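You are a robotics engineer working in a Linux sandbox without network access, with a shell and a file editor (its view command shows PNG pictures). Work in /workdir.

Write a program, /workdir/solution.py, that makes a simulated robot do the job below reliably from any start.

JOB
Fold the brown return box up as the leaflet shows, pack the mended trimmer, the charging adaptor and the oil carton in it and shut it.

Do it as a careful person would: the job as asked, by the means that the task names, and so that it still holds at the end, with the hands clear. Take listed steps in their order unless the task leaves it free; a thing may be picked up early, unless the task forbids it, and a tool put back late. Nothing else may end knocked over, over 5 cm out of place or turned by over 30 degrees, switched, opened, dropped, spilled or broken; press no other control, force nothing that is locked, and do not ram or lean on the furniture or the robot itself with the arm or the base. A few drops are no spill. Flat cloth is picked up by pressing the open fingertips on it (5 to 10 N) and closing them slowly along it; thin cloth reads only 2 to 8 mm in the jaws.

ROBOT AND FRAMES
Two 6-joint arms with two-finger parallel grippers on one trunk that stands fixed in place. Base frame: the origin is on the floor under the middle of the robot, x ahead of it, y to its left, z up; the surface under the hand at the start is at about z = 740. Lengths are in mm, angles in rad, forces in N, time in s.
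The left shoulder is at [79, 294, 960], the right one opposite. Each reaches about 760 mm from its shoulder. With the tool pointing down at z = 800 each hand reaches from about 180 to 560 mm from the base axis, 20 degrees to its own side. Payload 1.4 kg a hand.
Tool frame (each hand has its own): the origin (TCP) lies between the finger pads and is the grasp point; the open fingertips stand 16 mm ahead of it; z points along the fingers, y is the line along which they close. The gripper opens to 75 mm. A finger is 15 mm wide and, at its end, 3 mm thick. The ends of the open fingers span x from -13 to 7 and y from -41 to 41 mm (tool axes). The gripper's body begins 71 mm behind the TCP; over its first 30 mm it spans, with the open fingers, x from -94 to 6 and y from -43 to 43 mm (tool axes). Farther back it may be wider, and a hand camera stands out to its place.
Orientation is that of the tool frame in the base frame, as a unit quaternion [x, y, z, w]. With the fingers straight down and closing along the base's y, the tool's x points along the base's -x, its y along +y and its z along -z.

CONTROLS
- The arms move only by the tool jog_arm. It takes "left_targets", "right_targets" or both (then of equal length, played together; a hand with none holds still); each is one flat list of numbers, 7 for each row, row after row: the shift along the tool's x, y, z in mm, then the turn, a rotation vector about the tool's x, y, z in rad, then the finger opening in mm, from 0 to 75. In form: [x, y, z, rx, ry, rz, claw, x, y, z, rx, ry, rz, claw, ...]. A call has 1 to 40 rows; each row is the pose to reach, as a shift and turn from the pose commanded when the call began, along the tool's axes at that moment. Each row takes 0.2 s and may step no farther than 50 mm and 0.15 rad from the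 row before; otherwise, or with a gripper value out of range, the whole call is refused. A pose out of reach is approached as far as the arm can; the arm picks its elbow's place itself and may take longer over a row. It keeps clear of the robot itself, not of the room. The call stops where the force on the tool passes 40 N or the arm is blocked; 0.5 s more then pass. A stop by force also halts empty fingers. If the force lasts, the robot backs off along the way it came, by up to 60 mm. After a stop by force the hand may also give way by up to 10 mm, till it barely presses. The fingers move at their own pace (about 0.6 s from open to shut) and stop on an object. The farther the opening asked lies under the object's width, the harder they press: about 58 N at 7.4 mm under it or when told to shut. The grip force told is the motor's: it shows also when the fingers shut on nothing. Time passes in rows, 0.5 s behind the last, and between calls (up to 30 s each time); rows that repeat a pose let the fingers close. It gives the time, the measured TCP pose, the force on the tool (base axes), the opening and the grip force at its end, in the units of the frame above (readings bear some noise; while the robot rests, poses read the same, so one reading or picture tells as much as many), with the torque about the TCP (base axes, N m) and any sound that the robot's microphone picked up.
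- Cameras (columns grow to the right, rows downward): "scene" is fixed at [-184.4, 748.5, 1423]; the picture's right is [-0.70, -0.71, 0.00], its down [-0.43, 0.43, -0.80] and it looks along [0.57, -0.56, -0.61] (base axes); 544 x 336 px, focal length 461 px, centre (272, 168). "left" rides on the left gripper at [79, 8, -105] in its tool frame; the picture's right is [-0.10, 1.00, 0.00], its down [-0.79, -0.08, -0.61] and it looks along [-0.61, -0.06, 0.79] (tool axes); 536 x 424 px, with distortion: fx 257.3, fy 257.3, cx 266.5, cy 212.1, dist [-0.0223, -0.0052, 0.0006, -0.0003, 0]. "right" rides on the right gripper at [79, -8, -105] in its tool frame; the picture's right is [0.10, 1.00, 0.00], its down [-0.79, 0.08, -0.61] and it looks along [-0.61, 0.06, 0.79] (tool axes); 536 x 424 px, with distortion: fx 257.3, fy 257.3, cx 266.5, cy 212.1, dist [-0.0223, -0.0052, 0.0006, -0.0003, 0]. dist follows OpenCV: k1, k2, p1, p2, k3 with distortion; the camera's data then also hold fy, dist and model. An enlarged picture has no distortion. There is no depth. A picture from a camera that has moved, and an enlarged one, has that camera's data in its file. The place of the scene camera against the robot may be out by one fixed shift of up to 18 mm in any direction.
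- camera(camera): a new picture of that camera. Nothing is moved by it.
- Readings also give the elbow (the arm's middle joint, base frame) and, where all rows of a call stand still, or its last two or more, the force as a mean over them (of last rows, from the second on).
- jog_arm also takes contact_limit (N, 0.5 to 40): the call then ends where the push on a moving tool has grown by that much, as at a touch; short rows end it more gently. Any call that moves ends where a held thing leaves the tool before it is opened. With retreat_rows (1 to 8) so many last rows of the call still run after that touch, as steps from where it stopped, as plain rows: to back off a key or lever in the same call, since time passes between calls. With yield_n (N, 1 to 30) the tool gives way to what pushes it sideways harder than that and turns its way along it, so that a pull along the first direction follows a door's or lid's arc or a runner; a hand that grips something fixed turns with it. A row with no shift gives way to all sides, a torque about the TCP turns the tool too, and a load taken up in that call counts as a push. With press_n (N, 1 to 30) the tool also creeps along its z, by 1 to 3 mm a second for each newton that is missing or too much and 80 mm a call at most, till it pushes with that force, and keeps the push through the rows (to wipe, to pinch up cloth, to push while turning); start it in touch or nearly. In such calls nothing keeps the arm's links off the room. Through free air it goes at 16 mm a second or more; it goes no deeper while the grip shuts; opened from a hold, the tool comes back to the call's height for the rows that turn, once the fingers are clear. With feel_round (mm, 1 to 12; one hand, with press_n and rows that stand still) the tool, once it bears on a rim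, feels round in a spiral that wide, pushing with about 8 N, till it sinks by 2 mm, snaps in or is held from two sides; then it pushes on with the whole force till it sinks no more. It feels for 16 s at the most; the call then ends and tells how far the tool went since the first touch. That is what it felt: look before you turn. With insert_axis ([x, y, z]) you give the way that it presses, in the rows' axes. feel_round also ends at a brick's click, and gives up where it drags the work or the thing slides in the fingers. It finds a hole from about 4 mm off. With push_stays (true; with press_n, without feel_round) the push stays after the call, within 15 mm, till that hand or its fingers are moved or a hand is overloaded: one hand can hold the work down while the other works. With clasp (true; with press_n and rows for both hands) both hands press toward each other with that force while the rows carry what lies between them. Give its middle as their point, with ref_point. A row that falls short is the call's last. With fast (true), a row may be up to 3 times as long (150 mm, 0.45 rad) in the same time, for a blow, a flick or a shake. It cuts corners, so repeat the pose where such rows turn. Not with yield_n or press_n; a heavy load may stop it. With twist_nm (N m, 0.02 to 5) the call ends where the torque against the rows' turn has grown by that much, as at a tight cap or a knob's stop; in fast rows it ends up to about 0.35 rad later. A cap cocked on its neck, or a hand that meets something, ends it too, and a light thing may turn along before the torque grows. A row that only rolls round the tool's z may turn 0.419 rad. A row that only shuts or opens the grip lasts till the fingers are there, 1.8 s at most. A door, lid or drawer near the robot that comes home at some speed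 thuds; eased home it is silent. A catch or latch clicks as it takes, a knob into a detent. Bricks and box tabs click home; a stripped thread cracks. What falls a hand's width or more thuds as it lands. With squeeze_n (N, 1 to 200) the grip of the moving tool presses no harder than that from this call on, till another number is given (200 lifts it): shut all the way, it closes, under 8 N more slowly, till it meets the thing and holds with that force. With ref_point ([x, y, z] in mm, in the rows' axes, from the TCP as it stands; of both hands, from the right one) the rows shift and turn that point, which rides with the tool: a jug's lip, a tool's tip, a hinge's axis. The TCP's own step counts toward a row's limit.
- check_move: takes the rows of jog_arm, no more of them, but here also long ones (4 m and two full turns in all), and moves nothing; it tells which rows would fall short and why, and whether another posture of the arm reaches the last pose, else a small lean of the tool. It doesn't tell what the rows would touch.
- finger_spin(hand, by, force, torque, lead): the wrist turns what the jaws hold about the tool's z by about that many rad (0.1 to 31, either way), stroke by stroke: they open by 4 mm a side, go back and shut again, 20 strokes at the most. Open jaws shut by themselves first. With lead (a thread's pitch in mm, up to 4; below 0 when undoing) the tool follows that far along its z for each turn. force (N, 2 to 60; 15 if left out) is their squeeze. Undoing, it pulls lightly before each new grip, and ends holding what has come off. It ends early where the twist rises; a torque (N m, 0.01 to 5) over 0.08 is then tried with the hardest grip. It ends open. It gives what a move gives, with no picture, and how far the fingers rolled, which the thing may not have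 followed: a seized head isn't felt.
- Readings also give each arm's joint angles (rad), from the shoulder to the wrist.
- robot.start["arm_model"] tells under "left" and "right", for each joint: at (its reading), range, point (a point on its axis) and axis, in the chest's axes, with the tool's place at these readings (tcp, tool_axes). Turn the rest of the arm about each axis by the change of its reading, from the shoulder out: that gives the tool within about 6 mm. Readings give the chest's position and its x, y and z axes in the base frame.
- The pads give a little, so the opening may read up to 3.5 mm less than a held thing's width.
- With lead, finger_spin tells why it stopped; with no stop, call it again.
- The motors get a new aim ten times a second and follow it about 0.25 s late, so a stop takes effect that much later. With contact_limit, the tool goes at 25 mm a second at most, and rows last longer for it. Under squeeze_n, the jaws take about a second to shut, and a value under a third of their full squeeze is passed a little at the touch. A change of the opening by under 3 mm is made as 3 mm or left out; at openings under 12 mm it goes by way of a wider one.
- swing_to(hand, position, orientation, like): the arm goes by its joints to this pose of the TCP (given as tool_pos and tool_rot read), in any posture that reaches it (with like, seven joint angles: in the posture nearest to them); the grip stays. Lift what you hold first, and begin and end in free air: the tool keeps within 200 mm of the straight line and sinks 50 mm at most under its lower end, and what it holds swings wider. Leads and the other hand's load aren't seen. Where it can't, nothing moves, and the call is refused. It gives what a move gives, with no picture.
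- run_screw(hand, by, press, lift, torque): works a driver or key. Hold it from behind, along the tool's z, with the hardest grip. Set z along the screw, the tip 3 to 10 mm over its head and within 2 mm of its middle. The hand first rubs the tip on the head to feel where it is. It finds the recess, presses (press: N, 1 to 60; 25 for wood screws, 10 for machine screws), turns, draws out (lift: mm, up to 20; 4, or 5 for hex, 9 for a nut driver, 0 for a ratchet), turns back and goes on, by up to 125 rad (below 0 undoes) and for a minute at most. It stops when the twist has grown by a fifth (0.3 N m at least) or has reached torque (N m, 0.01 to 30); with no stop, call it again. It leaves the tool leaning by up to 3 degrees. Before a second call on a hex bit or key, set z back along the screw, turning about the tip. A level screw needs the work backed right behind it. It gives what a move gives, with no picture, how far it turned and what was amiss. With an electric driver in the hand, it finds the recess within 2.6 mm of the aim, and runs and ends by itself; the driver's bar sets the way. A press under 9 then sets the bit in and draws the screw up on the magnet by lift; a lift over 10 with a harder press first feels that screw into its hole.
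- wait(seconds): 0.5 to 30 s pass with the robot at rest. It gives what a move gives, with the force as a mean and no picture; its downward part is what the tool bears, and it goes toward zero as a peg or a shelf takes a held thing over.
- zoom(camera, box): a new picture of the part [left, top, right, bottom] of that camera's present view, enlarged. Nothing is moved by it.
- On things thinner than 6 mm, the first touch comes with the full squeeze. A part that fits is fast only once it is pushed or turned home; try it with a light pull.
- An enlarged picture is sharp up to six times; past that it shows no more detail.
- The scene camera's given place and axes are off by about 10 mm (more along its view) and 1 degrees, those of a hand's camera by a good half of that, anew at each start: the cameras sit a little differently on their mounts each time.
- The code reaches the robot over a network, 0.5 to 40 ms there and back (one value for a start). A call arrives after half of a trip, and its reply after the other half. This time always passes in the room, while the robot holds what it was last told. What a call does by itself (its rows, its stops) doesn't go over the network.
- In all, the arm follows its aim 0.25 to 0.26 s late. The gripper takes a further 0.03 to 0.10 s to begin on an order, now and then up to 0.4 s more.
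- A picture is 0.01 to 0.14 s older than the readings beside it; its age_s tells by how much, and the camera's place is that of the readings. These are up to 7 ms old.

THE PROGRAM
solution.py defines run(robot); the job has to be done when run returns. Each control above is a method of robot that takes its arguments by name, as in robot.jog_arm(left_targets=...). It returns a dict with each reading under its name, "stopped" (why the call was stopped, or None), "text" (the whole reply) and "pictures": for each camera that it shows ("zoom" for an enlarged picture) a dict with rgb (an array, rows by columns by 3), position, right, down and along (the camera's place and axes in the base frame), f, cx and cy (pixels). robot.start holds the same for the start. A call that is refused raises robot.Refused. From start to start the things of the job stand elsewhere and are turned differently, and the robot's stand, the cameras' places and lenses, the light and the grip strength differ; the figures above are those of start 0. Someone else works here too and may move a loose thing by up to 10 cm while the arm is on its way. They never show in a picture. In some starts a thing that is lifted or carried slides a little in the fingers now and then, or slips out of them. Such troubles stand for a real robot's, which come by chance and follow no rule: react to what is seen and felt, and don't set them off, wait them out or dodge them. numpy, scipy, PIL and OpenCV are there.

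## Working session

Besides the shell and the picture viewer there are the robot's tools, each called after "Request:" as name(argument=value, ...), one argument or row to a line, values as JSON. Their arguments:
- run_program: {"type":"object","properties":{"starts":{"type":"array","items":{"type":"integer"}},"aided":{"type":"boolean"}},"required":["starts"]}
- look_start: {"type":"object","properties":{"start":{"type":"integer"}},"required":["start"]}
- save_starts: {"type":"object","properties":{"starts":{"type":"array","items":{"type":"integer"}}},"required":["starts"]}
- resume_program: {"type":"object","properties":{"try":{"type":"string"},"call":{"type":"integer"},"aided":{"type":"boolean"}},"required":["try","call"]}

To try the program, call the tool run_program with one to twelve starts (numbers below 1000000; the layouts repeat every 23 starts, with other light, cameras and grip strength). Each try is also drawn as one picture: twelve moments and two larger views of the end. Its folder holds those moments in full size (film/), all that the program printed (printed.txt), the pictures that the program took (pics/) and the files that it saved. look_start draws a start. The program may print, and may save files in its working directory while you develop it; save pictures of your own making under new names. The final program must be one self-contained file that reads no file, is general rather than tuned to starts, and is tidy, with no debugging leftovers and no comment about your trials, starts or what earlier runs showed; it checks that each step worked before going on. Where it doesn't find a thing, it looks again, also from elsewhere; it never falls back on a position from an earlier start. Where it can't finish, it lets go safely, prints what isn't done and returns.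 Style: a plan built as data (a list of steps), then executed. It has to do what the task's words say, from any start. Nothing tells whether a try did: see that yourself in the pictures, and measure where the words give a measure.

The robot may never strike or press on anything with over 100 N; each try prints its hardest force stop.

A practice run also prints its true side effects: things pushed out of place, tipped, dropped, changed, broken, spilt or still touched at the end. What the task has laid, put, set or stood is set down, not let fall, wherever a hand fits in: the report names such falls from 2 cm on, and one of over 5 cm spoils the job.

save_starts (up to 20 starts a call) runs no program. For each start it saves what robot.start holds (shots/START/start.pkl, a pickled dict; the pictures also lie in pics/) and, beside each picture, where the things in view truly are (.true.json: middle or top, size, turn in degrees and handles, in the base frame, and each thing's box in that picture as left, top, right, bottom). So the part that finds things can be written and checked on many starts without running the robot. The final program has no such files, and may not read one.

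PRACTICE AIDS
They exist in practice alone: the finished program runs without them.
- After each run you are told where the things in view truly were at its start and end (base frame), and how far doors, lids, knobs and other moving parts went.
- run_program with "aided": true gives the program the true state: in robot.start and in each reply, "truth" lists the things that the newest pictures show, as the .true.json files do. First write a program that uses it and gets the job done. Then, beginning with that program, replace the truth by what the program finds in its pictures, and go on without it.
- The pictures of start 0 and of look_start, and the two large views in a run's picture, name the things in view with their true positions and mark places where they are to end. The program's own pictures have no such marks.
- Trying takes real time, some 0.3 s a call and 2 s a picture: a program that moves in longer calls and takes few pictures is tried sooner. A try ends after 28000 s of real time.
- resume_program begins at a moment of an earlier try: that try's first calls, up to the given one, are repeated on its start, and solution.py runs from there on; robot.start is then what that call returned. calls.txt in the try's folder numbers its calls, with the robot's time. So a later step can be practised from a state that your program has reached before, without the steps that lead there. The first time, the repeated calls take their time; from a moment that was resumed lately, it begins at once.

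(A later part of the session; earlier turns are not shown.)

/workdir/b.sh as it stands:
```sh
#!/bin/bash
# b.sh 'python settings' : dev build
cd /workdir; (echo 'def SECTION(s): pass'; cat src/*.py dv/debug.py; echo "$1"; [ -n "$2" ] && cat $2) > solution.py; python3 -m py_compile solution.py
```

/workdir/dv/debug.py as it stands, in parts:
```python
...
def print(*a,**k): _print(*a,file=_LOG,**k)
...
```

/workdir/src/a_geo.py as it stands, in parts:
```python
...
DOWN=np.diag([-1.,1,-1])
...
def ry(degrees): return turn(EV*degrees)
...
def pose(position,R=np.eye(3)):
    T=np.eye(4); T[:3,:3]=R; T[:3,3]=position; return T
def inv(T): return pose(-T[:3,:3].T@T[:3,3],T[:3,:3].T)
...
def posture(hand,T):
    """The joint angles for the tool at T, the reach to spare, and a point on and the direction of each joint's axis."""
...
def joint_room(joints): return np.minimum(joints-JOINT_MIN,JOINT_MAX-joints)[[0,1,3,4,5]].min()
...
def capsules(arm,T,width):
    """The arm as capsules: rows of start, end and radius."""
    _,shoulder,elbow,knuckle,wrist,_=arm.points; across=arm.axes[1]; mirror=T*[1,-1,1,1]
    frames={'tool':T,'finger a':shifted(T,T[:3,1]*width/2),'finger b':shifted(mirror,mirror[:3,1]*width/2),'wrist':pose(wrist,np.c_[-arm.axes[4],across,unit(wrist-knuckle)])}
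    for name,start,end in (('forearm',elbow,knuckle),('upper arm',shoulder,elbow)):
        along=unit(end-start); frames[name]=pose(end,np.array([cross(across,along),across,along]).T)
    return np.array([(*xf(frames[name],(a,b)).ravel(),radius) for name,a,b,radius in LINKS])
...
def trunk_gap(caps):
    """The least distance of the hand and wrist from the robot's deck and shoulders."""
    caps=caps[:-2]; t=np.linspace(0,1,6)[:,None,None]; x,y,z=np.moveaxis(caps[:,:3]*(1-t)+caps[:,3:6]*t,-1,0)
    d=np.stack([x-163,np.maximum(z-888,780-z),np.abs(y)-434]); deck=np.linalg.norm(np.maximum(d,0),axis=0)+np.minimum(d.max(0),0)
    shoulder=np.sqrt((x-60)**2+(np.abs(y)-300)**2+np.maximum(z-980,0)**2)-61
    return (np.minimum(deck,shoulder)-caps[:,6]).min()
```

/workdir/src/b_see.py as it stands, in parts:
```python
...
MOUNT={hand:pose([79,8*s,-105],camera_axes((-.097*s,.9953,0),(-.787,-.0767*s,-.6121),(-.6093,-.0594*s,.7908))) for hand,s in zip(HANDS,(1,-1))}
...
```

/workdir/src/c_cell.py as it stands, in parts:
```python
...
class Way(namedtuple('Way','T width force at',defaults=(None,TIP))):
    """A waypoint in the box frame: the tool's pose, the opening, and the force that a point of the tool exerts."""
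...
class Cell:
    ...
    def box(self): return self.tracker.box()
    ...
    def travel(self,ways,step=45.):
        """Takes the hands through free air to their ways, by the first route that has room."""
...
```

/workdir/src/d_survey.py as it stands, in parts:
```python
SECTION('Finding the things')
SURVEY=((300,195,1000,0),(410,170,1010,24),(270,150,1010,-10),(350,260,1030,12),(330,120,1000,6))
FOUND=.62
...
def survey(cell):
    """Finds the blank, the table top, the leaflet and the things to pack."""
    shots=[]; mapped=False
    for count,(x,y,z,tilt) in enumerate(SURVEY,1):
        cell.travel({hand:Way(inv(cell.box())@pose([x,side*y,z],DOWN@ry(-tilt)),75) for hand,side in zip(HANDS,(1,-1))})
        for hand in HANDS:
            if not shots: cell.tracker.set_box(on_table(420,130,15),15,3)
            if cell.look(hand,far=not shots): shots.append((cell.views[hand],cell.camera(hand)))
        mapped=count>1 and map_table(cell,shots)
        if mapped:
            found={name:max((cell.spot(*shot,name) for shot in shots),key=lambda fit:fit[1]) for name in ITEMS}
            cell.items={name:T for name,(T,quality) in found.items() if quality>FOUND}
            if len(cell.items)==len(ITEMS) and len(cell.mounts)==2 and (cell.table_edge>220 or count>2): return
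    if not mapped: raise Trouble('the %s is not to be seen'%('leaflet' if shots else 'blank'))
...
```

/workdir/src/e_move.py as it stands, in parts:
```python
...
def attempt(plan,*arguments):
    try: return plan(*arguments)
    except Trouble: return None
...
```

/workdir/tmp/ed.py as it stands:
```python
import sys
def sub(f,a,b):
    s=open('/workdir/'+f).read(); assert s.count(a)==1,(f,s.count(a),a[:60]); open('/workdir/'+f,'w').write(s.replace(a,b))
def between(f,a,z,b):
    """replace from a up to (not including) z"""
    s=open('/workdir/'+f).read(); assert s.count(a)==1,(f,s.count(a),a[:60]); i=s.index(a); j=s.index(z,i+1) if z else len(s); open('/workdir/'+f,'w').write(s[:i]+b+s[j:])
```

View /workdir/tmp/i.png

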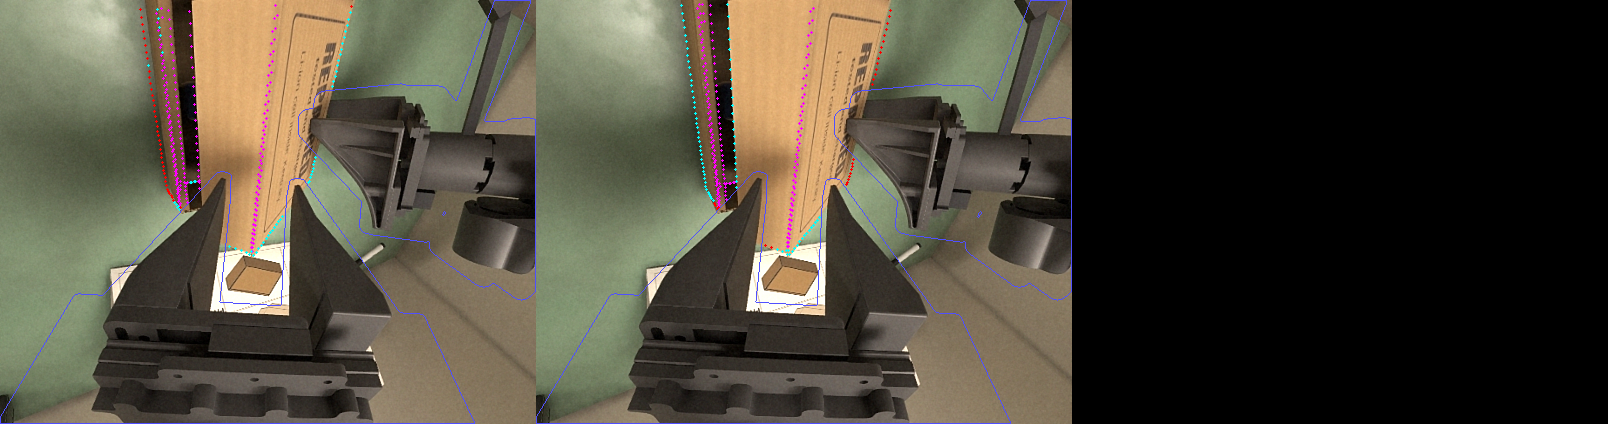

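Request:
run_program(
  starts=[2,10,12,16],
  aided=true,
)

```text
start 2: the program ran to its end; ended at 15 s after 12 calls; force stops 0; side effects: none; picture: runs/070_start2/film.png
truly, at the start (base frame, mm): brown return box middle [324.0, 239.0, 741.0], turned 31.0 degrees; mended trimmer middle [432.0, 9.0, 752.0], turned 18.0 degrees; brown return box inside top [323.0, 241.0, 743.0], turned 31.0 degrees; charging adaptor middle [265.0, -142.0, 752.0], turned -18.0 degrees; oil carton middle [284.0, -58.0, 752.0], turned -171.0 degrees; brown return box right side middle [434.0, 304.0, 741.0], turned to 0.0 degrees (shut 90.0, open 0.0); brown return box front wall middle [381.0, 142.0, 741.0], turned to -0.0 degrees (shut 90.0, open 0.0); brown return box left front ear middle [272.0, 78.0, 741.0], turned to -0.0 degrees (shut 90.0, open 0.0); brown return box right front ear middle [491.0, 207.0, 741.0], turned to -0.0 degrees (shut 90.0, open 0.0); brown return box wall top middle [396.0, 117.0, 741.0], turned to -0.0 degrees (shut 90.0, open 0.0); brown return box back wall middle [267.0, 336.0, 741.0], turned to -0.0 degrees (shut 90.0, open 0.0); brown return box inner wall middle [410.0, 93.0, 741.0], turned to -0.0 degrees (shut 90.0, open 0.0); brown return box right back ear middle [377.0, 400.0, 741.0], turned to 0.0 degrees (shut 90.0, open 0.0); brown return box left side middle [215.0, 175.0, 741.0], turned to 0.0 degrees (shut 90.0, open 0.0); brown return box left back ear middle [158.0, 271.0, 741.0], turned to 0.0 degrees (shut 90.0, open 0.0); brown return box lid middle [213.0, 428.0, 741.0], turned to -0.0 degrees (shut 90.0, open 0.0)
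truly, at the end (base frame, mm): brown return box middle [324.0, 239.0, 741.0], turned 31.0 degrees; mended trimmer middle [432.0, 9.0, 752.0], turned 18.0 degrees; brown return box inside top [323.0, 241.0, 743.0], turned 31.0 degrees; charging adaptor middle [265.0, -142.0, 752.0], turned -18.0 degrees; oil carton middle [284.0, -58.0, 752.0], turned -171.0 degrees; brown return box back wall middle [267.0, 336.0, 741.0], turned to -0.0 degrees (shut 90.0, open 0.0); brown return box lid middle [213.0, 428.0, 741.0], turned to -0.0 degrees (shut 90.0, open 0.0); brown return box right back ear middle [377.0, 400.0, 741.0], turned to 0.0 degrees (shut 90.0, open 0.0); brown return box right lid wing middle [312.0, 490.0, 741.0], turned to 0.0 degrees (shut 90.0, open 0.0); brown return box right side middle [434.0, 304.0, 741.0], turned to 0.0 degrees (shut 90.0, open 0.0); brown return box left lid wing middle [110.0, 372.0, 741.0], turned to 0.0 degrees (shut 90.0, open 0.0); brown return box left back ear middle [158.0, 271.0, 741.0], turned to 0.0 degrees (shut 90.0, open 0.0); brown return box left side middle [215.0, 175.0, 741.0], turned to 0.0 degrees (shut 90.0, open 0.0); brown return box front wall middle [381.0, 142.0, 741.0], turned to -0.0 degrees (shut 90.0, open 0.0); brown return box right front ear middle [491.0, 207.0, 741.0], turned to -0.0 degrees (shut 90.0, open 0.0); brown return box wall top middle [396.0, 117.0, 741.0], turned to -0.0 degrees (shut 90.0, open 0.0)
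truly, parts that move: brown return box right side turns from 90 (shut) to 0 (open) degrees: 0 at the start, 0 to 0 on the way, 0 at the end; brown return box front wall turns from 90 (shut) to 0 (open) degrees: -0 at the start, -0 to -0 on the way, -0 at the end; brown return box left front ear turns from 90 (shut) to 0 (open) degrees: -0 at the start, -0 to -0 on the way, -0 at the end; brown return box right front ear turns from 90 (shut) to 0 (open) degrees: -0 at the start, -0 to -0 on the way, -0 at the end; brown return box wall top turns from 90 (shut) to 0 (open) degrees: -0 at the start, -0 to -0 on the way, -0 at the end; brown return box back wall turns from 90 (shut) to 0 (open) degrees: -0 at the start, -0 to -0 on the way, -0 at the end; brown return box inner wall turns from 90 (shut) to 0 (open) degrees: -0 at the start, -0 to -0 on the way, -0 at the end; brown return box right back ear turns from 90 (shut) to 0 (open) degrees: 0 at the start, 0 to 0 on the way, 0 at the end

start 10: the program ran to its end; ended at 49 s after 39 calls; force stops 0; side effects: none; picture: runs/070_start10/film.png
truly, at the start (base frame, mm): brown return box middle [320.0, 76.0, 741.0], turned 7.0 degrees; mended trimmer middle [332.0, -225.0, 752.0], turned 20.0 degrees; brown return box inside top [320.0, 77.0, 743.0], turned 7.0 degrees; charging adaptor middle [266.0, -310.0, 752.0], turned -21.0 degrees; oil carton middle [188.0, -144.0, 752.0], turned -167.0 degrees; brown return box front wall middle [334.0, -36.0, 741.0], turned to -0.0 degrees (shut 90.0, open 0.0); brown return box left side middle [194.0, 60.0, 741.0], turned to 0.0 degrees (shut 90.0, open 0.0); brown return box left front ear middle [208.0, -51.0, 741.0], turned to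 -0.0 degrees (shut 90.0, open 0.0); brown return box wall top middle [337.0, -65.0, 741.0], turned to -0.0 degrees (shut 90.0, open 0.0); brown return box inner wall middle [340.0, -93.0, 741.0], turned to -0.0 degrees (shut 90.0, open 0.0); brown return box back wall middle [307.0, 187.0, 741.0], turned to -0.0 degrees (shut 90.0, open 0.0); brown return box left back ear middle [181.0, 171.0, 741.0], turned to 0.0 degrees (shut 90.0, open 0.0); brown return box right side middle [447.0, 91.0, 741.0], turned to 0.0 degrees (shut 90.0, open 0.0); brown return box right front ear middle [460.0, -21.0, 741.0], turned to -0.0 degrees (shut 90.0, open 0.0); brown return box right back ear middle [433.0, 202.0, 741.0], turned to 0.0 degrees (shut 90.0, open 0.0); brown return box lid middle [294.0, 293.0, 741.0], turned to 0.0 degrees (shut 90.0, open 0.0)
truly, at the end (base frame, mm): brown return box middle [320.0, 76.0, 741.0], turned 7.0 degrees; mended trimmer middle [332.0, -225.0, 752.0], turned 20.0 degrees; charging adaptor middle [266.0, -310.0, 752.0], turned -21.0 degrees; oil carton middle [188.0, -144.0, 752.0], turned -167.0 degrees; brown return box lid flap middle [282.0, 395.0, 741.0], turned to 0.0 degrees (shut 90.0, open 0.0); brown return box lid middle [294.0, 293.0, 741.0], turned to 0.0 degrees (shut 90.0, open 0.0); brown return box right lid wing middle [410.0, 310.0, 741.0], turned to 0.0 degrees (shut 90.0, open 0.0); brown return box left lid wing middle [178.0, 283.0, 741.0], turned to 0.0 degrees (shut 90.0, open 0.0); brown return box inner wall middle [340.0, -93.0, 741.0], turned to -0.0 degrees (shut 90.0, open 0.0); brown return box back wall middle [307.0, 187.0, 741.0], turned to -0.0 degrees (shut 90.0, open 0.0); brown return box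 wall top middle [337.0, -65.0, 741.0], turned to -0.0 degrees (shut 90.0, open 0.0); brown return box right back ear middle [433.0, 202.0, 741.0], turned to 0.0 degrees (shut 90.0, open 0.0); brown return box left back ear middle [181.0, 171.0, 741.0], turned to 0.0 degrees (shut 90.0, open 0.0); brown return box left front ear middle [208.0, -51.0, 741.0], turned to -0.0 degrees (shut 90.0, open 0.0); brown return box front wall middle [334.0, -36.0, 741.0], turned to -0.0 degrees (shut 90.0, open 0.0); brown return box right front ear middle [460.0, -21.0, 741.0], turned to -0.0 degrees (shut 90.0, open 0.0)
truly, parts that move: brown return box front wall turns from 90 (shut) to 0 (open) degrees: -0 at the start, -0 to -0 on the way, -0 at the end; brown return box left side turns from 90 (shut) to 0 (open) degrees: 0 at the start, 0 to 0 on the way, 0 at the end; brown return box left front ear turns from 90 (shut) to 0 (open) degrees: -0 at the start, -0 to -0 on the way, -0 at the end; brown return box wall top turns from 90 (shut) to 0 (open) degrees: -0 at the start, -0 to -0 on the way, -0 at the end; brown return box inner wall turns from 90 (shut) to 0 (open) degrees: -0 at the start, -0 to -0 on the way, -0 at the end; brown return box back wall turns from 90 (shut) to 0 (open) degrees: -0 at the start, -0 to -0 on the way, -0 at the end; brown return box left back ear turns from 90 (shut) to 0 (open) degrees: 0 at the start, 0 to 0 on the way, 0 at the end; brown return box right side turns from 90 (shut) to 0 (open) degrees: 0 at the start, 0 to 0 on the way, 0 at the end

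start 12: the program ran to its end; ended at 12 s after 9 calls; force stops 0; side effects: none; picture: runs/070_start12/film.png
truly, at the start (base frame, mm): brown return box middle [510.0, 237.0, 741.0], turned 41.0 degrees; mended trimmer middle [590.0, 12.0, 752.0], turned -144.0 degrees; brown return box inside top [509.0, 239.0, 743.0], turned 41.0 degrees; charging adaptor middle [488.0, -143.0, 752.0], turned 144.0 degrees; oil carton middle [643.0, -149.0, 752.0], turned 145.0 degrees; brown return box left back ear middle [341.0, 238.0, 741.0], turned to 0.0 degrees (shut 90.0, open 0.0); brown return box left side middle [414.0, 154.0, 741.0], turned to 0.0 degrees (shut 90.0, open 0.0); brown return box left lid wing middle [276.0, 328.0, 741.0], turned to 0.0 degrees (shut 90.0, open 0.0); brown return box back wall middle [436.0, 322.0, 741.0], turned to -0.0 degrees (shut 90.0, open 0.0); brown return box left front ear middle [488.0, 69.0, 741.0], turned to -0.0 degrees (shut 90.0, open 0.0); brown return box lid middle [366.0, 403.0, 741.0], turned to -0.0 degrees (shut 90.0, open 0.0); brown return box front wall middle [584.0, 153.0, 741.0], turned to -0.0 degrees (shut 90.0, open 0.0); brown return box wall top middle [603.0, 131.0, 741.0], turned to -0.0 degrees (shut 90.0, open 0.0); brown return box right back ear middle [532.0, 405.0, 741.0], turned to 0.0 degrees (shut 90.0, open 0.0); brown return box lid flap middle [298.0, 480.0, 741.0], turned to 0.0 degrees (shut 90.0, open 0.0); brown return box right side middle [606.0, 321.0, 741.0], turned to 0.0 degrees (shut 90.0, open 0.0)
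truly, at the end (base frame, mm): brown return box middle [510.0, 237.0, 741.0], turned 41.0 degrees; mended trimmer middle [590.0, 12.0, 752.0], turned -144.0 degrees; brown return box inside top [509.0, 239.0, 743.0], turned 41.0 degrees; charging adaptor middle [488.0, -143.0, 752.0], turned 144.0 degrees; oil carton middle [643.0, -149.0, 752.0], turned 145.0 degrees; brown return box left lid wing middle [276.0, 328.0, 741.0], turned to 0.0 degrees (shut 90.0, open 0.0); brown return box lid middle [366.0, 403.0, 741.0], turned to -0.0 degrees (shut 90.0, open 0.0); brown return box lid flap middle [298.0, 480.0, 741.0], turned to 0.0 degrees (shut 90.0, open 0.0); brown return box back wall middle [436.0, 322.0, 741.0], turned to -0.0 degrees (shut 90.0, open 0.0); brown return box left back ear middle [341.0, 238.0, 741.0], turned to 0.0 degrees (shut 90.0, open 0.0); brown return box right lid wing middle [452.0, 482.0, 741.0], turned to 0.0 degrees (shut 90.0, open 0.0); brown return box right back ear middle [532.0, 405.0, 741.0], turned to 0.0 degrees (shut 90.0, open 0.0); brown return box left side middle [414.0, 154.0, 741.0], turned to 0.0 degrees (shut 90.0, open 0.0); brown return box right side middle [606.0, 321.0, 741.0], turned to 0.0 degrees (shut 90.0, open 0.0); brown return box front wall middle [584.0, 153.0, 741.0], turned to -0.0 degrees (shut 90.0, open 0.0); brown return box left front ear middle [488.0, 69.0, 741.0], turned to -0.0 degrees (shut 90.0, open 0.0)
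truly, parts that move: brown return box left back ear turns from 90 (shut) to 0 (open) degrees: 0 at the start, 0 to 0 on the way, 0 at the end; brown return box left side turns from 90 (shut) to 0 (open) degrees: 0 at the start, 0 to 0 on the way, 0 at the end; brown return box left lid wing turns from 90 (shut) to 0 (open) degrees: 0 at the start, 0 to 0 on the way, 0 at the end; brown return box back wall turns from 90 (shut) to 0 (open) degrees: -0 at the start, -0 to -0 on the way, -0 at the end; brown return box left front ear turns from 90 (shut) to 0 (open) degrees: -0 at the start, -0 to -0 on the way, -0 at the end; brown return box lid turns from 90 (shut) to 0 (open) degrees: -0 at the start, -0 to -0 on the way, -0 at the end; brown return box front wall turns from 90 (shut) to 0 (open) degrees: -0 at the start, -0 to -0 on the way, -0 at the end; brown return box wall top turns from 90 (shut) to 0 (open) degrees: -0 at the start, -0 to -0 on the way, -0 at the end

start 16: the program ran to its end; ended at 13 s after 9 calls; force stops 0; side effects: none; picture: runs/070_start16/film.png
truly, at the start (base frame, mm): brown return box middle [489.0, 90.0, 741.0], turned 7.0 degrees; mended trimmer middle [567.0, -153.0, 752.0], turned -156.0 degrees; brown return box inside top [489.0, 91.0, 743.0], turned 7.0 degrees; charging adaptor middle [694.0, -199.0, 752.0], turned 163.0 degrees; oil carton middle [436.0, -190.0, 752.0], turned -124.0 degrees; brown return box left side middle [363.0, 73.0, 741.0], turned to 0.0 degrees (shut 90.0, open 0.0); brown return box left back ear middle [349.0, 184.0, 741.0], turned to 0.0 degrees (shut 90.0, open 0.0); brown return box left front ear middle [378.0, -38.0, 741.0], turned to -0.0 degrees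 (shut 90.0, open 0.0); brown return box left lid wing middle [345.0, 295.0, 741.0], turned to 0.0 degrees (shut 90.0, open 0.0); brown return box back wall middle [475.0, 201.0, 741.0], turned to -0.0 degrees (shut 90.0, open 0.0); brown return box front wall middle [504.0, -22.0, 741.0], turned to -0.0 degrees (shut 90.0, open 0.0); brown return box wall top middle [507.0, -50.0, 741.0], turned to -0.0 degrees (shut 90.0, open 0.0); brown return box lid middle [461.0, 307.0, 741.0], turned to 0.0 degrees (shut 90.0, open 0.0); brown return box inner wall middle [511.0, -78.0, 741.0], turned to -0.0 degrees (shut 90.0, open 0.0); brown return box right side middle [615.0, 106.0, 741.0], turned to 0.0 degrees (shut 90.0, open 0.0); brown return box right back ear middle [601.0, 217.0, 741.0], turned to 0.0 degrees (shut 90.0, open 0.0)
truly, at the end (base frame, mm): brown return box middle [489.0, 90.0, 741.0], turned 7.0 degrees; mended trimmer middle [567.0, -153.0, 752.0], turned -156.0 degrees; brown return box inside top [489.0, 91.0, 743.0], turned 7.0 degrees; charging adaptor middle [694.0, -199.0, 752.0], turned 163.0 degrees; oil carton middle [436.0, -190.0, 752.0], turned -124.0 degrees; brown return box left lid wing middle [345.0, 295.0, 741.0], turned to 0.0 degrees (shut 90.0, open 0.0); brown return box lid flap middle [448.0, 409.0, 741.0], turned to 0.0 degrees (shut 90.0, open 0.0); brown return box lid middle [461.0, 307.0, 741.0], turned to 0.0 degrees (shut 90.0, open 0.0); brown return box left back ear middle [349.0, 184.0, 741.0], turned to 0.0 degrees (shut 90.0, open 0.0); brown return box left front ear middle [378.0, -38.0, 741.0], turned to -0.0 degrees (shut 90.0, open 0.0); brown return box back wall middle [475.0, 201.0, 741.0], turned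 to -0.0 degrees (shut 90.0, open 0.0); brown return box inner wall middle [511.0, -78.0, 741.0], turned to -0.0 degrees (shut 90.0, open 0.0); brown return box right lid wing middle [576.0, 325.0, 741.0], turned to 0.0 degrees (shut 90.0, open 0.0); brown return box wall top middle [507.0, -50.0, 741.0], turned to -0.0 degrees (shut 90.0, open 0.0); brown return box front wall middle [504.0, -22.0, 741.0], turned to -0.0 degrees (shut 90.0, open 0.0); brown return box left side middle [363.0, 73.0, 741.0], turned to 0.0 degrees (shut 90.0, open 0.0)
truly, parts that move: brown return box left side turns from 90 (shut) to 0 (open) degrees: 0 at the start, 0 to 0 on the way, 0 at the end; brown return box left back ear turns from 90 (shut) to 0 (open) degrees: 0 at the start, 0 to 0 on the way, 0 at the end; brown return box left front ear turns from 90 (shut) to 0 (open) degrees: -0 at the start, -0 to -0 on the way, -0 at the end; brown return box left lid wing turns from 90 (shut) to 0 (open) degrees: 0 at the start, 0 to 0 on the way, 0 at the end; brown return box back wall turns from 90 (shut) to 0 (open) degrees: -0 at the start, -0 to -0 on the way, -0 at the end; brown return box front wall turns from 90 (shut) to 0 (open) degrees: -0 at the start, -0 to -0 on the way, -0 at the end; brown return box wall top turns from 90 (shut) to 0 (open) degrees: -0 at the start, -0 to -0 on the way, -0 at the end; brown return box lid turns from 90 (shut) to 0 (open) degrees: 0 at the start, 0 to 0 on the way, 0 at the end
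```

Request:
run_program(
  starts=[11,14,19,20],
  aided=true,
)

```text
start 11: the program ran to its end; ended at 12 s after 9 calls; force stops 0; side effects: none; picture: runs/071_start11/film.png
truly, at the start (base frame, mm): brown return box middle [476.0, 181.0, 741.0], turned 21.0 degrees; mended trimmer middle [521.0, -65.0, 752.0], turned 6.0 degrees; brown return box inside top [475.0, 182.0, 743.0], turned 21.0 degrees; charging adaptor middle [495.0, -182.0, 752.0], turned -45.0 degrees; oil carton middle [623.0, -143.0, 752.0], turned -60.0 degrees; brown return box left side middle [357.0, 136.0, 741.0], turned to 0.0 degrees (shut 90.0, open 0.0); brown return box left back ear middle [318.0, 241.0, 741.0], turned to 0.0 degrees (shut 90.0, open 0.0); brown return box left front ear middle [396.0, 31.0, 741.0], turned to -0.0 degrees (shut 90.0, open 0.0); brown return box back wall middle [436.0, 286.0, 741.0], turned to -0.0 degrees (shut 90.0, open 0.0); brown return box front wall middle [515.0, 76.0, 741.0], turned to -0.0 degrees (shut 90.0, open 0.0); brown return box left lid wing middle [288.0, 348.0, 741.0], turned to 0.0 degrees (shut 90.0, open 0.0); brown return box wall top middle [525.0, 49.0, 741.0], turned to -0.0 degrees (shut 90.0, open 0.0); brown return box inner wall middle [535.0, 22.0, 741.0], turned to -0.0 degrees (shut 90.0, open 0.0); brown return box lid middle [399.0, 386.0, 741.0], turned to 0.0 degrees (shut 90.0, open 0.0); brown return box right side middle [595.0, 225.0, 741.0], turned to 0.0 degrees (shut 90.0, open 0.0); brown return box right back ear middle [556.0, 330.0, 741.0], turned to 0.0 degrees (shut 90.0, open 0.0)
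truly, at the end (base frame, mm): brown return box middle [476.0, 181.0, 741.0], turned 21.0 degrees; mended trimmer middle [521.0, -65.0, 752.0], turned 6.0 degrees; brown return box inside top [475.0, 182.0, 743.0], turned 21.0 degrees; charging adaptor middle [495.0, -182.0, 752.0], turned -45.0 degrees; oil carton middle [623.0, -143.0, 752.0], turned -60.0 degrees; brown return box left lid wing middle [288.0, 348.0, 741.0], turned to 0.0 degrees (shut 90.0, open 0.0); brown return box lid flap middle [363.0, 482.0, 741.0], turned to 0.0 degrees (shut 90.0, open 0.0); brown return box lid middle [399.0, 386.0, 741.0], turned to 0.0 degrees (shut 90.0, open 0.0); brown return box left back ear middle [318.0, 241.0, 741.0], turned to 0.0 degrees (shut 90.0, open 0.0); brown return box back wall middle [436.0, 286.0, 741.0], turned to -0.0 degrees (shut 90.0, open 0.0); brown return box right lid wing middle [507.0, 430.0, 741.0], turned to 0.0 degrees (shut 90.0, open 0.0); brown return box right back ear middle [556.0, 330.0, 741.0], turned to 0.0 degrees (shut 90.0, open 0.0); brown return box left side middle [357.0, 136.0, 741.0], turned to 0.0 degrees (shut 90.0, open 0.0); brown return box left front ear middle [396.0, 31.0, 741.0], turned to -0.0 degrees (shut 90.0, open 0.0); brown return box right side middle [595.0, 225.0, 741.0], turned to 0.0 degrees (shut 90.0, open 0.0); brown return box inner wall middle [535.0, 22.0, 741.0], turned to -0.0 degrees (shut 90.0, open 0.0)
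truly, parts that move: brown return box left side turns from 90 (shut) to 0 (open) degrees: 0 at the start, 0 to 0 on the way, 0 at the end; brown return box left back ear turns from 90 (shut) to 0 (open) degrees: 0 at the start, 0 to 0 on the way, 0 at the end; brown return box left front ear turns from 90 (shut) to 0 (open) degrees: -0 at the start, -0 to -0 on the way, -0 at the end; brown return box back wall turns from 90 (shut) to 0 (open) degrees: -0 at the start, -0 to -0 on the way, -0 at the end; brown return box front wall turns from 90 (shut) to 0 (open) degrees: -0 at the start, -0 to -0 on the way, -0 at the end; brown return box left lid wing turns from 90 (shut) to 0 (open) degrees: 0 at the start, 0 to 0 on the way, 0 at the end; brown return box wall top turns from 90 (shut) to 0 (open) degrees: -0 at the start, -0 to -0 on the way, -0 at the end; brown return box inner wall turns from 90 (shut) to 0 (open) degrees: -0 at the start, -0 to -0 on the way, -0 at the end

start 14: the program ran to its end; ended at 13 s after 9 calls; force stops 0; side effects: none; picture: runs/071_start14/film.png
truly, at the start (base frame, mm): brown return box middle [529.0, 60.0, 741.0], turned 29.0 degrees; mended trimmer middle [603.0, -262.0, 752.0], turned 80.0 degrees; brown return box inside top [528.0, 62.0, 743.0], turned 29.0 degrees; charging adaptor middle [473.0, -240.0, 752.0], turned 155.0 degrees; oil carton middle [362.0, -202.0, 752.0], turned -33.0 degrees; brown return box left back ear middle [364.0, 97.0, 741.0], turned to 0.0 degrees (shut 90.0, open 0.0); brown return box left lid wing middle [320.0, 200.0, 741.0], turned to 0.0 degrees (shut 90.0, open 0.0); brown return box left side middle [417.0, -1.0, 741.0], turned to 0.0 degrees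 (shut 90.0, open 0.0); brown return box back wall middle [475.0, 159.0, 741.0], turned to -0.0 degrees (shut 90.0, open 0.0); brown return box lid middle [424.0, 253.0, 741.0], turned to 0.0 degrees (shut 90.0, open 0.0); brown return box left front ear middle [472.0, -99.0, 741.0], turned to -0.0 degrees (shut 90.0, open 0.0); brown return box lid flap middle [374.0, 343.0, 741.0], turned to 0.0 degrees (shut 90.0, open 0.0); brown return box front wall middle [583.0, -38.0, 741.0], turned to -0.0 degrees (shut 90.0, open 0.0); brown return box right back ear middle [587.0, 219.0, 741.0], turned to 0.0 degrees (shut 90.0, open 0.0); brown return box right lid wing middle [525.0, 312.0, 741.0], turned to 0.0 degrees (shut 90.0, open 0.0); brown return box wall top middle [597.0, -63.0, 741.0], turned to -0.0 degrees (shut 90.0, open 0.0)
truly, at the end (base frame, mm): brown return box middle [529.0, 60.0, 741.0], turned 29.0 degrees; mended trimmer middle [603.0, -262.0, 752.0], turned 80.0 degrees; brown return box inside top [528.0, 62.0, 743.0], turned 29.0 degrees; charging adaptor middle [473.0, -240.0, 752.0], turned 155.0 degrees; oil carton middle [362.0, -202.0, 752.0], turned -33.0 degrees; brown return box lid flap middle [374.0, 343.0, 741.0], turned to 0.0 degrees (shut 90.0, open 0.0); brown return box lid middle [424.0, 253.0, 741.0], turned to 0.0 degrees (shut 90.0, open 0.0); brown return box left lid wing middle [320.0, 200.0, 741.0], turned to 0.0 degrees (shut 90.0, open 0.0); brown return box right lid wing middle [525.0, 312.0, 741.0], turned to 0.0 degrees (shut 90.0, open 0.0); brown return box left front ear middle [472.0, -99.0, 741.0], turned to -0.0 degrees (shut 90.0, open 0.0); brown return box back wall middle [475.0, 159.0, 741.0],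 turned to -0.0 degrees (shut 90.0, open 0.0); brown return box left side middle [417.0, -1.0, 741.0], turned to 0.0 degrees (shut 90.0, open 0.0); brown return box left back ear middle [364.0, 97.0, 741.0], turned to 0.0 degrees (shut 90.0, open 0.0); brown return box right back ear middle [587.0, 219.0, 741.0], turned to 0.0 degrees (shut 90.0, open 0.0); brown return box inner wall middle [610.0, -88.0, 741.0], turned to -0.0 degrees (shut 90.0, open 0.0); brown return box wall top middle [597.0, -63.0, 741.0], turned to -0.0 degrees (shut 90.0, open 0.0)
truly, parts that move: brown return box left back ear turns from 90 (shut) to 0 (open) degrees: 0 at the start, 0 to 0 on the way, 0 at the end; brown return box left lid wing turns from 90 (shut) to 0 (open) degrees: 0 at the start, 0 to 0 on the way, 0 at the end; brown return box left side turns from 90 (shut) to 0 (open) degrees: 0 at the start, 0 to 0 on the way, 0 at the end; brown return box back wall turns from 90 (shut) to 0 (open) degrees: -0 at the start, -0 to -0 on the way, -0 at the end; brown return box lid turns from 90 (shut) to 0 (open) degrees: 0 at the start, 0 to 0 on the way, 0 at the end; brown return box left front ear turns from 90 (shut) to 0 (open) degrees: -0 at the start, -0 to -0 on the way, -0 at the end; brown return box lid flap turns from 90 (shut) to 0 (open) degrees: 0 at the start, 0 to 0 on the way, 0 at the end; brown return box front wall turns from 90 (shut) to 0 (open) degrees: -0 at the start, -0 to -0 on the way, -0 at the end

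start 19: the program ran to its end; ended at 14 s after 12 calls; force stops 0; side effects: none; picture: runs/071_start19/film.png
truly, at the start (base frame, mm): brown return box middle [337.0, 33.0, 741.0], turned 18.0 degrees; mended trimmer middle [551.0, -184.0, 752.0], turned -124.0 degrees; brown return box inside top [336.0, 34.0, 743.0], turned 18.0 degrees; charging adaptor middle [330.0, -272.0, 752.0], turned 63.0 degrees; oil carton middle [431.0, -226.0, 752.0], turned 139.0 degrees; brown return box left side middle [216.0, -8.0, 741.0], turned to 0.0 degrees (shut 90.0, open 0.0); brown return box back wall middle [301.0, 139.0, 741.0], turned to -0.0 degrees (shut 90.0, open 0.0); brown return box left back ear middle [181.0, 98.0, 741.0], turned to 0.0 degrees (shut 90.0, open 0.0); brown return box left front ear middle [252.0, -114.0, 741.0], turned to -0.0 degrees (shut 90.0, open 0.0); brown return box front wall middle [372.0, -74.0, 741.0], turned to -0.0 degrees (shut 90.0, open 0.0); brown return box wall top middle [381.0, -101.0, 741.0], turned to -0.0 degrees (shut 90.0, open 0.0); brown return box inner wall middle [390.0, -128.0, 741.0], turned to -0.0 degrees (shut 90.0, open 0.0); brown return box right side middle [457.0, 73.0, 741.0], turned to 0.0 degrees (shut 90.0, open 0.0); brown return box lid middle [267.0, 241.0, 741.0], turned to -0.0 degrees (shut 90.0, open 0.0); brown return box left lid wing middle [155.0, 207.0, 741.0], turned to 0.0 degrees (shut 90.0, open 0.0); brown return box right back ear middle [422.0, 179.0, 741.0], turned to 0.0 degrees (shut 90.0, open 0.0)
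truly, at the end (base frame, mm): brown return box middle [337.0, 33.0, 741.0], turned 18.0 degrees; mended trimmer middle [551.0, -184.0, 752.0], turned -124.0 degrees; brown return box inside top [336.0, 34.0, 743.0], turned 18.0 degrees; charging adaptor middle [330.0, -272.0, 752.0], turned 63.0 degrees; oil carton middle [431.0, -226.0, 752.0], turned 139.0 degrees; brown return box lid flap middle [235.0, 338.0, 741.0], turned to 0.0 degrees (shut 90.0, open 0.0); brown return box right lid wing middle [377.0, 281.0, 741.0], turned to 0.0 degrees (shut 90.0, open 0.0); brown return box lid middle [267.0, 241.0, 741.0], turned to -0.0 degrees (shut 90.0, open 0.0); brown return box left front ear middle [252.0, -114.0, 741.0], turned to -0.0 degrees (shut 90.0, open 0.0); brown return box inner wall middle [390.0, -128.0, 741.0], turned to -0.0 degrees (shut 90.0, open 0.0); brown return box wall top middle [381.0, -101.0, 741.0], turned to -0.0 degrees (shut 90.0, open 0.0); brown return box front wall middle [372.0, -74.0, 741.0], turned to -0.0 degrees (shut 90.0, open 0.0); brown return box left lid wing middle [155.0, 207.0, 741.0], turned to 0.0 degrees (shut 90.0, open 0.0); brown return box right back ear middle [422.0, 179.0, 741.0], turned to 0.0 degrees (shut 90.0, open 0.0); brown return box back wall middle [301.0, 139.0, 741.0], turned to -0.0 degrees (shut 90.0, open 0.0); brown return box left side middle [216.0, -8.0, 741.0], turned to 0.0 degrees (shut 90.0, open 0.0)
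truly, parts that move: brown return box left side turns from 90 (shut) to 0 (open) degrees: 0 at the start, 0 to 0 on the way, 0 at the end; brown return box back wall turns from 90 (shut) to 0 (open) degrees: -0 at the start, -0 to -0 on the way, -0 at the end; brown return box left back ear turns from 90 (shut) to 0 (open) degrees: 0 at the start, 0 to 0 on the way, 0 at the end; brown return box left front ear turns from 90 (shut) to 0 (open) degrees: -0 at the start, -0 to -0 on the way, -0 at the end; brown return box front wall turns from 90 (shut) to 0 (open) degrees: -0 at the start, -0 to -0 on the way, -0 at the end; brown return box wall top turns from 90 (shut) to 0 (open) degrees: -0 at the start, -0 to -0 on the way, -0 at the end; brown return box inner wall turns from 90 (shut) to 0 (open) degrees: -0 at the start, -0 to -0 on the way, -0 at the end; brown return box right side turns from 90 (shut) to 0 (open) degrees: 0 at the start, 0 to 0 on the way, 0 at the end

start 20: the program ran to its end; ended at 12 s after 9 calls; force stops 0; side effects: none; picture: runs/071_start20/film.png
truly, at the start (base frame, mm): brown return box middle [440.0, 207.0, 741.0], turned -5.0 degrees; mended trimmer middle [462.0, -89.0, 752.0], turned -158.0 degrees; brown return box inside top [440.0, 209.0, 743.0], turned -5.0 degrees; charging adaptor middle [444.0, -212.0, 752.0], turned -57.0 degrees; oil carton middle [620.0, -35.0, 752.0], turned -164.0 degrees; brown return box left side middle [313.0, 217.0, 741.0], turned to 0.0 degrees (shut 90.0, open 0.0); brown return box left back ear middle [323.0, 329.0, 741.0], turned to 0.0 degrees (shut 90.0, open 0.0); brown return box back wall middle [449.0, 319.0, 741.0], turned to -0.0 degrees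 (shut 90.0, open 0.0); brown return box left front ear middle [305.0, 105.0, 741.0], turned to -0.0 degrees (shut 90.0, open 0.0); brown return box front wall middle [431.0, 95.0, 741.0], turned to -0.0 degrees (shut 90.0, open 0.0); brown return box left lid wing middle [341.0, 438.0, 741.0], turned to 0.0 degrees (shut 90.0, open 0.0); brown return box lid middle [458.0, 426.0, 741.0], turned to 0.0 degrees (shut 90.0, open 0.0); brown return box wall top middle [429.0, 66.0, 741.0], turned to -0.0 degrees (shut 90.0, open 0.0); brown return box right side middle [567.0, 197.0, 741.0], turned to 0.0 degrees (shut 90.0, open 0.0); brown return box right back ear middle [576.0, 308.0, 741.0], turned to 0.0 degrees (shut 90.0, open 0.0); brown return box inner wall middle [427.0, 38.0, 741.0], turned to -0.0 degrees (shut 90.0, open 0.0)
truly, at the end (base frame, mm): brown return box middle [440.0, 207.0, 741.0], turned -5.0 degrees; mended trimmer middle [462.0, -89.0, 752.0], turned -158.0 degrees; brown return box inside top [440.0, 209.0, 743.0], turned -5.0 degrees; charging adaptor middle [444.0, -212.0, 752.0], turned -57.0 degrees; oil carton middle [620.0, -35.0, 752.0], turned -164.0 degrees; brown return box left lid wing middle [341.0, 438.0, 741.0], turned to 0.0 degrees (shut 90.0, open 0.0); brown return box left back ear middle [323.0, 329.0, 741.0], turned to 0.0 degrees (shut 90.0, open 0.0); brown return box lid middle [458.0, 426.0, 741.0], turned to 0.0 degrees (shut 90.0, open 0.0); brown return box back wall middle [449.0, 319.0, 741.0], turned to -0.0 degrees (shut 90.0, open 0.0); brown return box left side middle [313.0, 217.0, 741.0], turned to 0.0 degrees (shut 90.0, open 0.0); brown return box lid flap middle [466.0, 528.0, 741.0], turned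 to 0.0 degrees (shut 90.0, open 0.0); brown return box right lid wing middle [574.0, 420.0, 741.0], turned to 0.0 degrees (shut 90.0, open 0.0); brown return box left front ear middle [305.0, 105.0, 741.0], turned to -0.0 degrees (shut 90.0, open 0.0); brown return box right back ear middle [576.0, 308.0, 741.0], turned to 0.0 degrees (shut 90.0, open 0.0); brown return box front wall middle [431.0, 95.0, 741.0], turned to -0.0 degrees (shut 90.0, open 0.0); brown return box right side middle [567.0, 197.0, 741.0], turned to 0.0 degrees (shut 90.0, open 0.0)
truly, parts that move: brown return box left side turns from 90 (shut) to 0 (open) degrees: 0 at the start, 0 to 0 on the way, 0 at the end; brown return box left back ear turns from 90 (shut) to 0 (open) degrees: 0 at the start, 0 to 0 on the way, 0 at the end; brown return box back wall turns from 90 (shut) to 0 (open) degrees: -0 at the start, -0 to -0 on the way, -0 at the end; brown return box left front ear turns from 90 (shut) to 0 (open) degrees: -0 at the start, -0 to -0 on the way, -0 at the end; brown return box front wall turns from 90 (shut) to 0 (open) degrees: -0 at the start, -0 to -0 on the way, -0 at the end; brown return box left lid wing turns from 90 (shut) to 0 (open) degrees: 0 at the start, 0 to 0 on the way, 0 at the end; brown return box lid turns from 90 (shut) to 0 (open) degrees: 0 at the start, 0 to 0 on the way, 0 at the end; brown return box wall top turns from 90 (shut) to 0 (open) degrees: -0 at the start, -0 to -0 on the way, -0 at the end
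```

```bash
cd /workdir; for d in $(ls -d runs/07*); do echo $d $(stat -c '%w %y' $d/log.txt | awk '{print substr($2,1,8), substr($5,1,8)}'); cat $d/log.txt | cut -c1-200; done
```

```text
runs/070_start10 20:25:19 20:26:10
MARK 0 1.0 find the blank and the things to pack [1s]
  #1 survey l  60/0.17 96/0.28 289/0.99
  STOP travel t9  left hand out of reach, approached as far as the arm can: row 7 (row 7: joint 4 at its end
Trouble while trying to find the blank and the things to pack: an arm was stopped on its way.
  #6 survey l  60/0.16 35/0.11 291/0.99
  STOP travel t21  left hand out of reach, approached as far as the arm can: row 7 (row 7: joint 4 at its end
Trouble while trying to find the blank and the things to pack: an arm was stopped on its way.
  #11 survey l  69/0.19 46/0.14 288/0.99
  STOP travel t32  left hand out of reach, approached as far as the arm can: row 7 (row 7: joint 4 at its end
Trouble while trying to find the blank and the things to pack: an arm was stopped on its way.
  #16 survey l  49/0.14 42/0.13 286/0.97
  STOP travel t44  left hand out of reach, approached as far as the arm can: row 7 (row 7: joint 4 at its end
Trouble while trying to find the blank and the things to pack: an arm was stopped on its way.
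GAVE UP
MARK 1 47.9 end [51s]
runs/070_start12 20:25:19 20:25:29
MARK 0 1.0 find the blank and the things to pack [1s]
  #1 survey l  78/0.22 74/0.21 324/0.94
  edge 290.0 foot [687. -56. 733. 366.] ('t', array([586.,  17.,  34.])) ('a', array([ 498., -144.,  144.])) ('o', array([ 646., -138.,  147.])) ['left', 'right']
MARK 1 9.1 end [10s]
runs/070_start16 20:25:20 20:25:31
MARK 0 1.0 find the blank and the things to pack [1s]
  #1 survey l BOXERR [ -1. -16.  -1.]  40/0.12 44/0.13 316/0.98
  edge 330.0 foot [817.   5. 744. 425.] ('t', array([ 566., -159.,   23.])) ('a', array([ 702., -207.,  167.])) ('o', array([ 435., -195.,   54.])) ['left', 'right']
MARK 1 9.8 end [11s]
runs/070_start2 20:25:18 20:25:32
MARK 0 1.0 find the blank and the things to pack [1s]
  #1 survey l BOXERR [-1. -3.  4.]  64/0.20 88/0.27 265/1.00
  STOP travel t10  left hand out of reach, approached as far as the arm can: row 8 (row 8: joint 4 at its end right hand out of reach, approached as far as the arm can: row 8 (row 8: joint 4 at its en
  edge 155.0 foot [548.  20. 621. 440.] ('t', array([433.,   8.,  20.])) ('a', array([ 257., -144.,  162.])) ('o', array([303., -63.,  13.])) ['left', 'right']
MARK 1 11.5 end [14s]
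runs/071_start11 20:26:34 20:26:43
MARK 0 1.0 find the blank and the things to pack [1s]
  #1 survey l BOXERR [ -8. -16.  -5.] 
  edge 275.0 foot [777. -70. 727. 348.] ('t', array([518., -70.,   6.])) ('a', array([ 489., -180.,  133.])) ('o', array([ 621., -148.,  120.])) ['left', 'right']
MARK 1 8.6 end [9s]
runs/071_start14 20:26:34 20:26:45
MARK 0 1.0 find the blank and the things to pack [1s]
  #1 survey l  79/0.24 79/0.24 325/0.98
  edge 285.0 foot [770. -85. 742. 340.] ('t', array([ 603., -264.,   80.])) ('a', array([ 481., -247.,  155.])) ('o', array([ 358., -207.,  148.])) ['left', 'right']
MARK 1 9.7 end [11s]
runs/071_start19 20:26:35 20:26:49
MARK 0 1.0 find the blank and the things to pack [1s]
  #1 survey l  36/0.10 65/0.19 314/0.95
  STOP travel t9  left hand out of reach, approached as far as the arm can: row 8 (row 8: joint 4 at its end
  edge 190.0 foot [ 677. -100.  671.  324.] ('t', array([ 550., -184.,   55.])) ('a', array([ 332., -276.,   63.])) ('o', array([ 432., -225.,  138.])) ['left', 'right']
MARK 1 10.9 end [14s]
runs/071_start20 20:26:35 20:26:45
MARK 0 1.0 find the blank and the things to pack [1s]
  #1 survey l  77/0.21 81/0.23 361/0.98
  edge 290.0 foot [767.  30. 779. 456.] ('t', array([460., -80.,  21.])) ('a', array([ 444., -203.,  123.])) ('o', array([622., -32.,  16.])) ['left', 'right']
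MARK 1 8.9 end [10s]
```

```bash
cd /workdir; cat > tmp/w5.py <<'P'
import sys; sys.path.insert(0,'.')
from tl import *
for x,y,z,t in SURVEY+((270,150,980,0),(300,150,960,10),(280,170,950,0),(330,170,1000,20),(300,170,990,15),(290,170,980,25),(350,170,1000,35),(260,170,980,10),(300,120,940,20)):
    T=pose([x,y,z],DOWN@ry(-t)); a=posture('left',T); C=T@MOUNT['left']; d=[C[:3,:3]@[0,k*212/257,1] for k in (-1,-.1)]
    print(x,y,z,t,a.joints.round(),'room %.0f reach %.0f'%(joint_room(a.joints),a.reach),'trunk %.0f'%trunk_gap(capsules(a,T,75)),'sees x',[round(C[0,3]-r[0]/r[2]*(C[2,3]-740)) for r in d])
P
python3 tmp/w5.py; python3 - <<'P'
from PIL import Image
import glob
f=sorted(glob.glob('/workdir/runs/070_start10/pics/*.png')); print(f[:9])
im=[Image.open(p).resize((536,424)) for p in f if '000_' not in p][:4]; o=Image.new('RGB',(536*4,424))
for i,x in enumerate(im): o.paste(x,(536*i,0))
o.save('/workdir/tmp/i.png')
P
```

```text
300 195 1000 0 [-20.   7.  93.  80.  90. -20.] room 8 reach 118 trunk 165 sees x [210, 457]
410 170 1010 24 [-22.  11.  87.  60.  99. -20.] room 28 reach 101 trunk 202 sees x [432, 807]
270 150 1010 -10 [-28.  13.  86.  90.  85. -28.] room -2 reach 98 trunk 149 sees x [130, 374]
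350 260 1030 12 [-8.  4. 88. 76. 92. -7.] room 12 reach 105 trunk 166 sees x [319, 626]
330 120 1000 6 [-31.  15.  82.  78.  93. -31.] room 10 reach 89 trunk 193 sees x [267, 528]
270 150 980 0 [-31.   5.  99.  76.  90. -31.] room 12 reach 138 trunk 131 sees x [180, 414]
300 150 960 10 [-31.   3. 105.  63.  95. -30.] room 25 reach 156 trunk 147 sees x [249, 492]
280 170 950 0 [-26.   5. 106.  69.  90. -26.] room 19 reach 158 trunk 124 sees x [191, 405]
330 170 1000 20 [-27.  -2. 102.  62.  99. -26.] room 26 reach 144 trunk 150 sees x [329, 658]
300 170 990 15 [-28.  -4. 105.  65.  97. -28.] room 23 reach 155 trunk 138 sees x [274, 563]
290 170 980 25 [-33. -13. 117.  55. 103. -31.] room 33 reach 195 trunk 108 sees x [304, 655]
350 170 1000 35 [-29. -10. 113.  46. 106. -25.] room 42 reach 181 trunk 135 sees x [422, 966]
260 170 980 10 [-31.  -7. 110.  68.  95. -31.] room 20 reach 172 trunk 123 sees x [212, 470]
300 120 940 20 [-39.  -0. 114.  51. 102. -37.] room 37 reach 183 trunk 135 sees x [279, 549]
['/workdir/runs/070_start10/pics/000_left.png', '/workdir/runs/070_start10/pics/000_right.png', '/workdir/runs/070_start10/pics/000_scene.png', '/workdir/runs/070_start10/pics/003_left.png', '/workdir/runs/070_start10/pics/004_right.png', '/workdir/runs/070_start10/pics/007_left.png', '/workdir/runs/070_start10/pics/008_right.png', '/workdir/runs/070_start10/pics/012_left.png', '/workdir/runs/070_start10/pics/014_left.png']
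```

View /workdir/tmp/i.png

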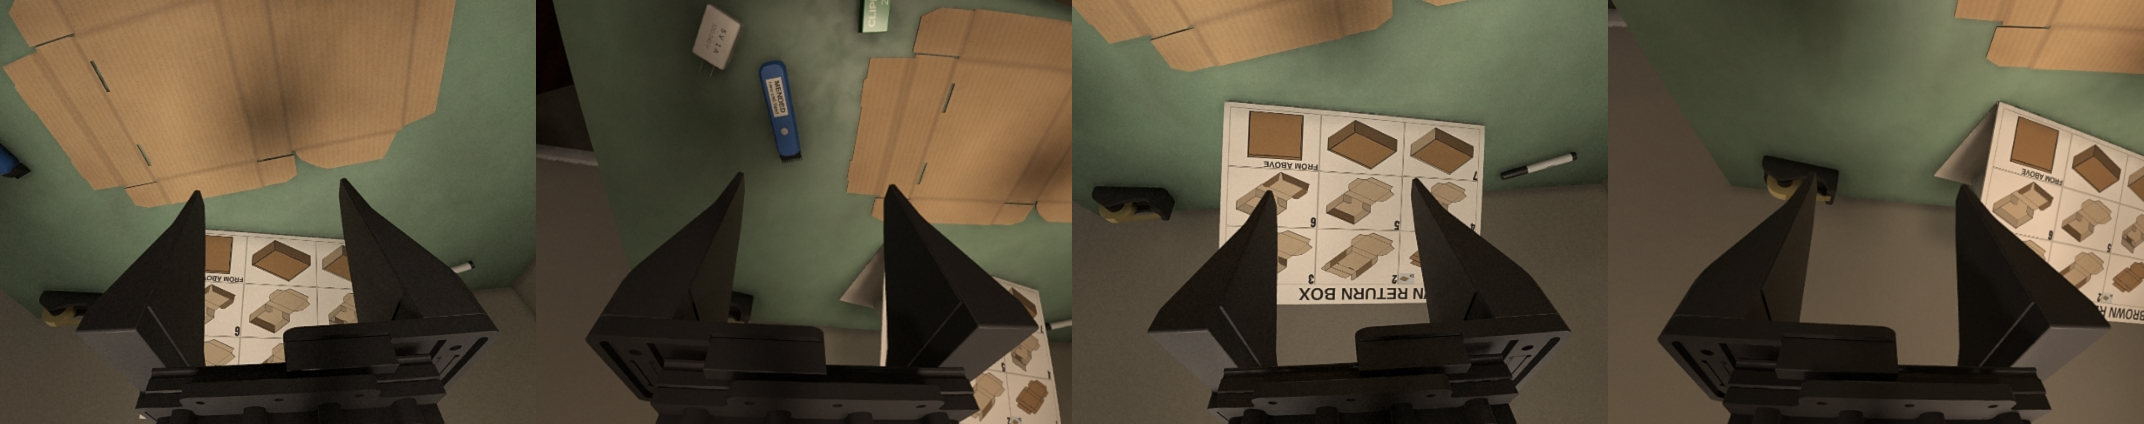

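```bash
cd /workdir; PYTHONPATH=tmp python3 - <<'P'
from ed import *
sub('src/d_survey.py',"(270,150,1010,-10)","(265,150,975,-7)")
sub('src/d_survey.py',"cell.travel({hand:Way(inv(cell.box())@pose([x,side*y,z]","attempt(cell.travel,{hand:Way(inv(cell.box())@pose([x,side*y,z]")
P
./b.sh 'LIMIT=2500'
```

```text
(no output)
```

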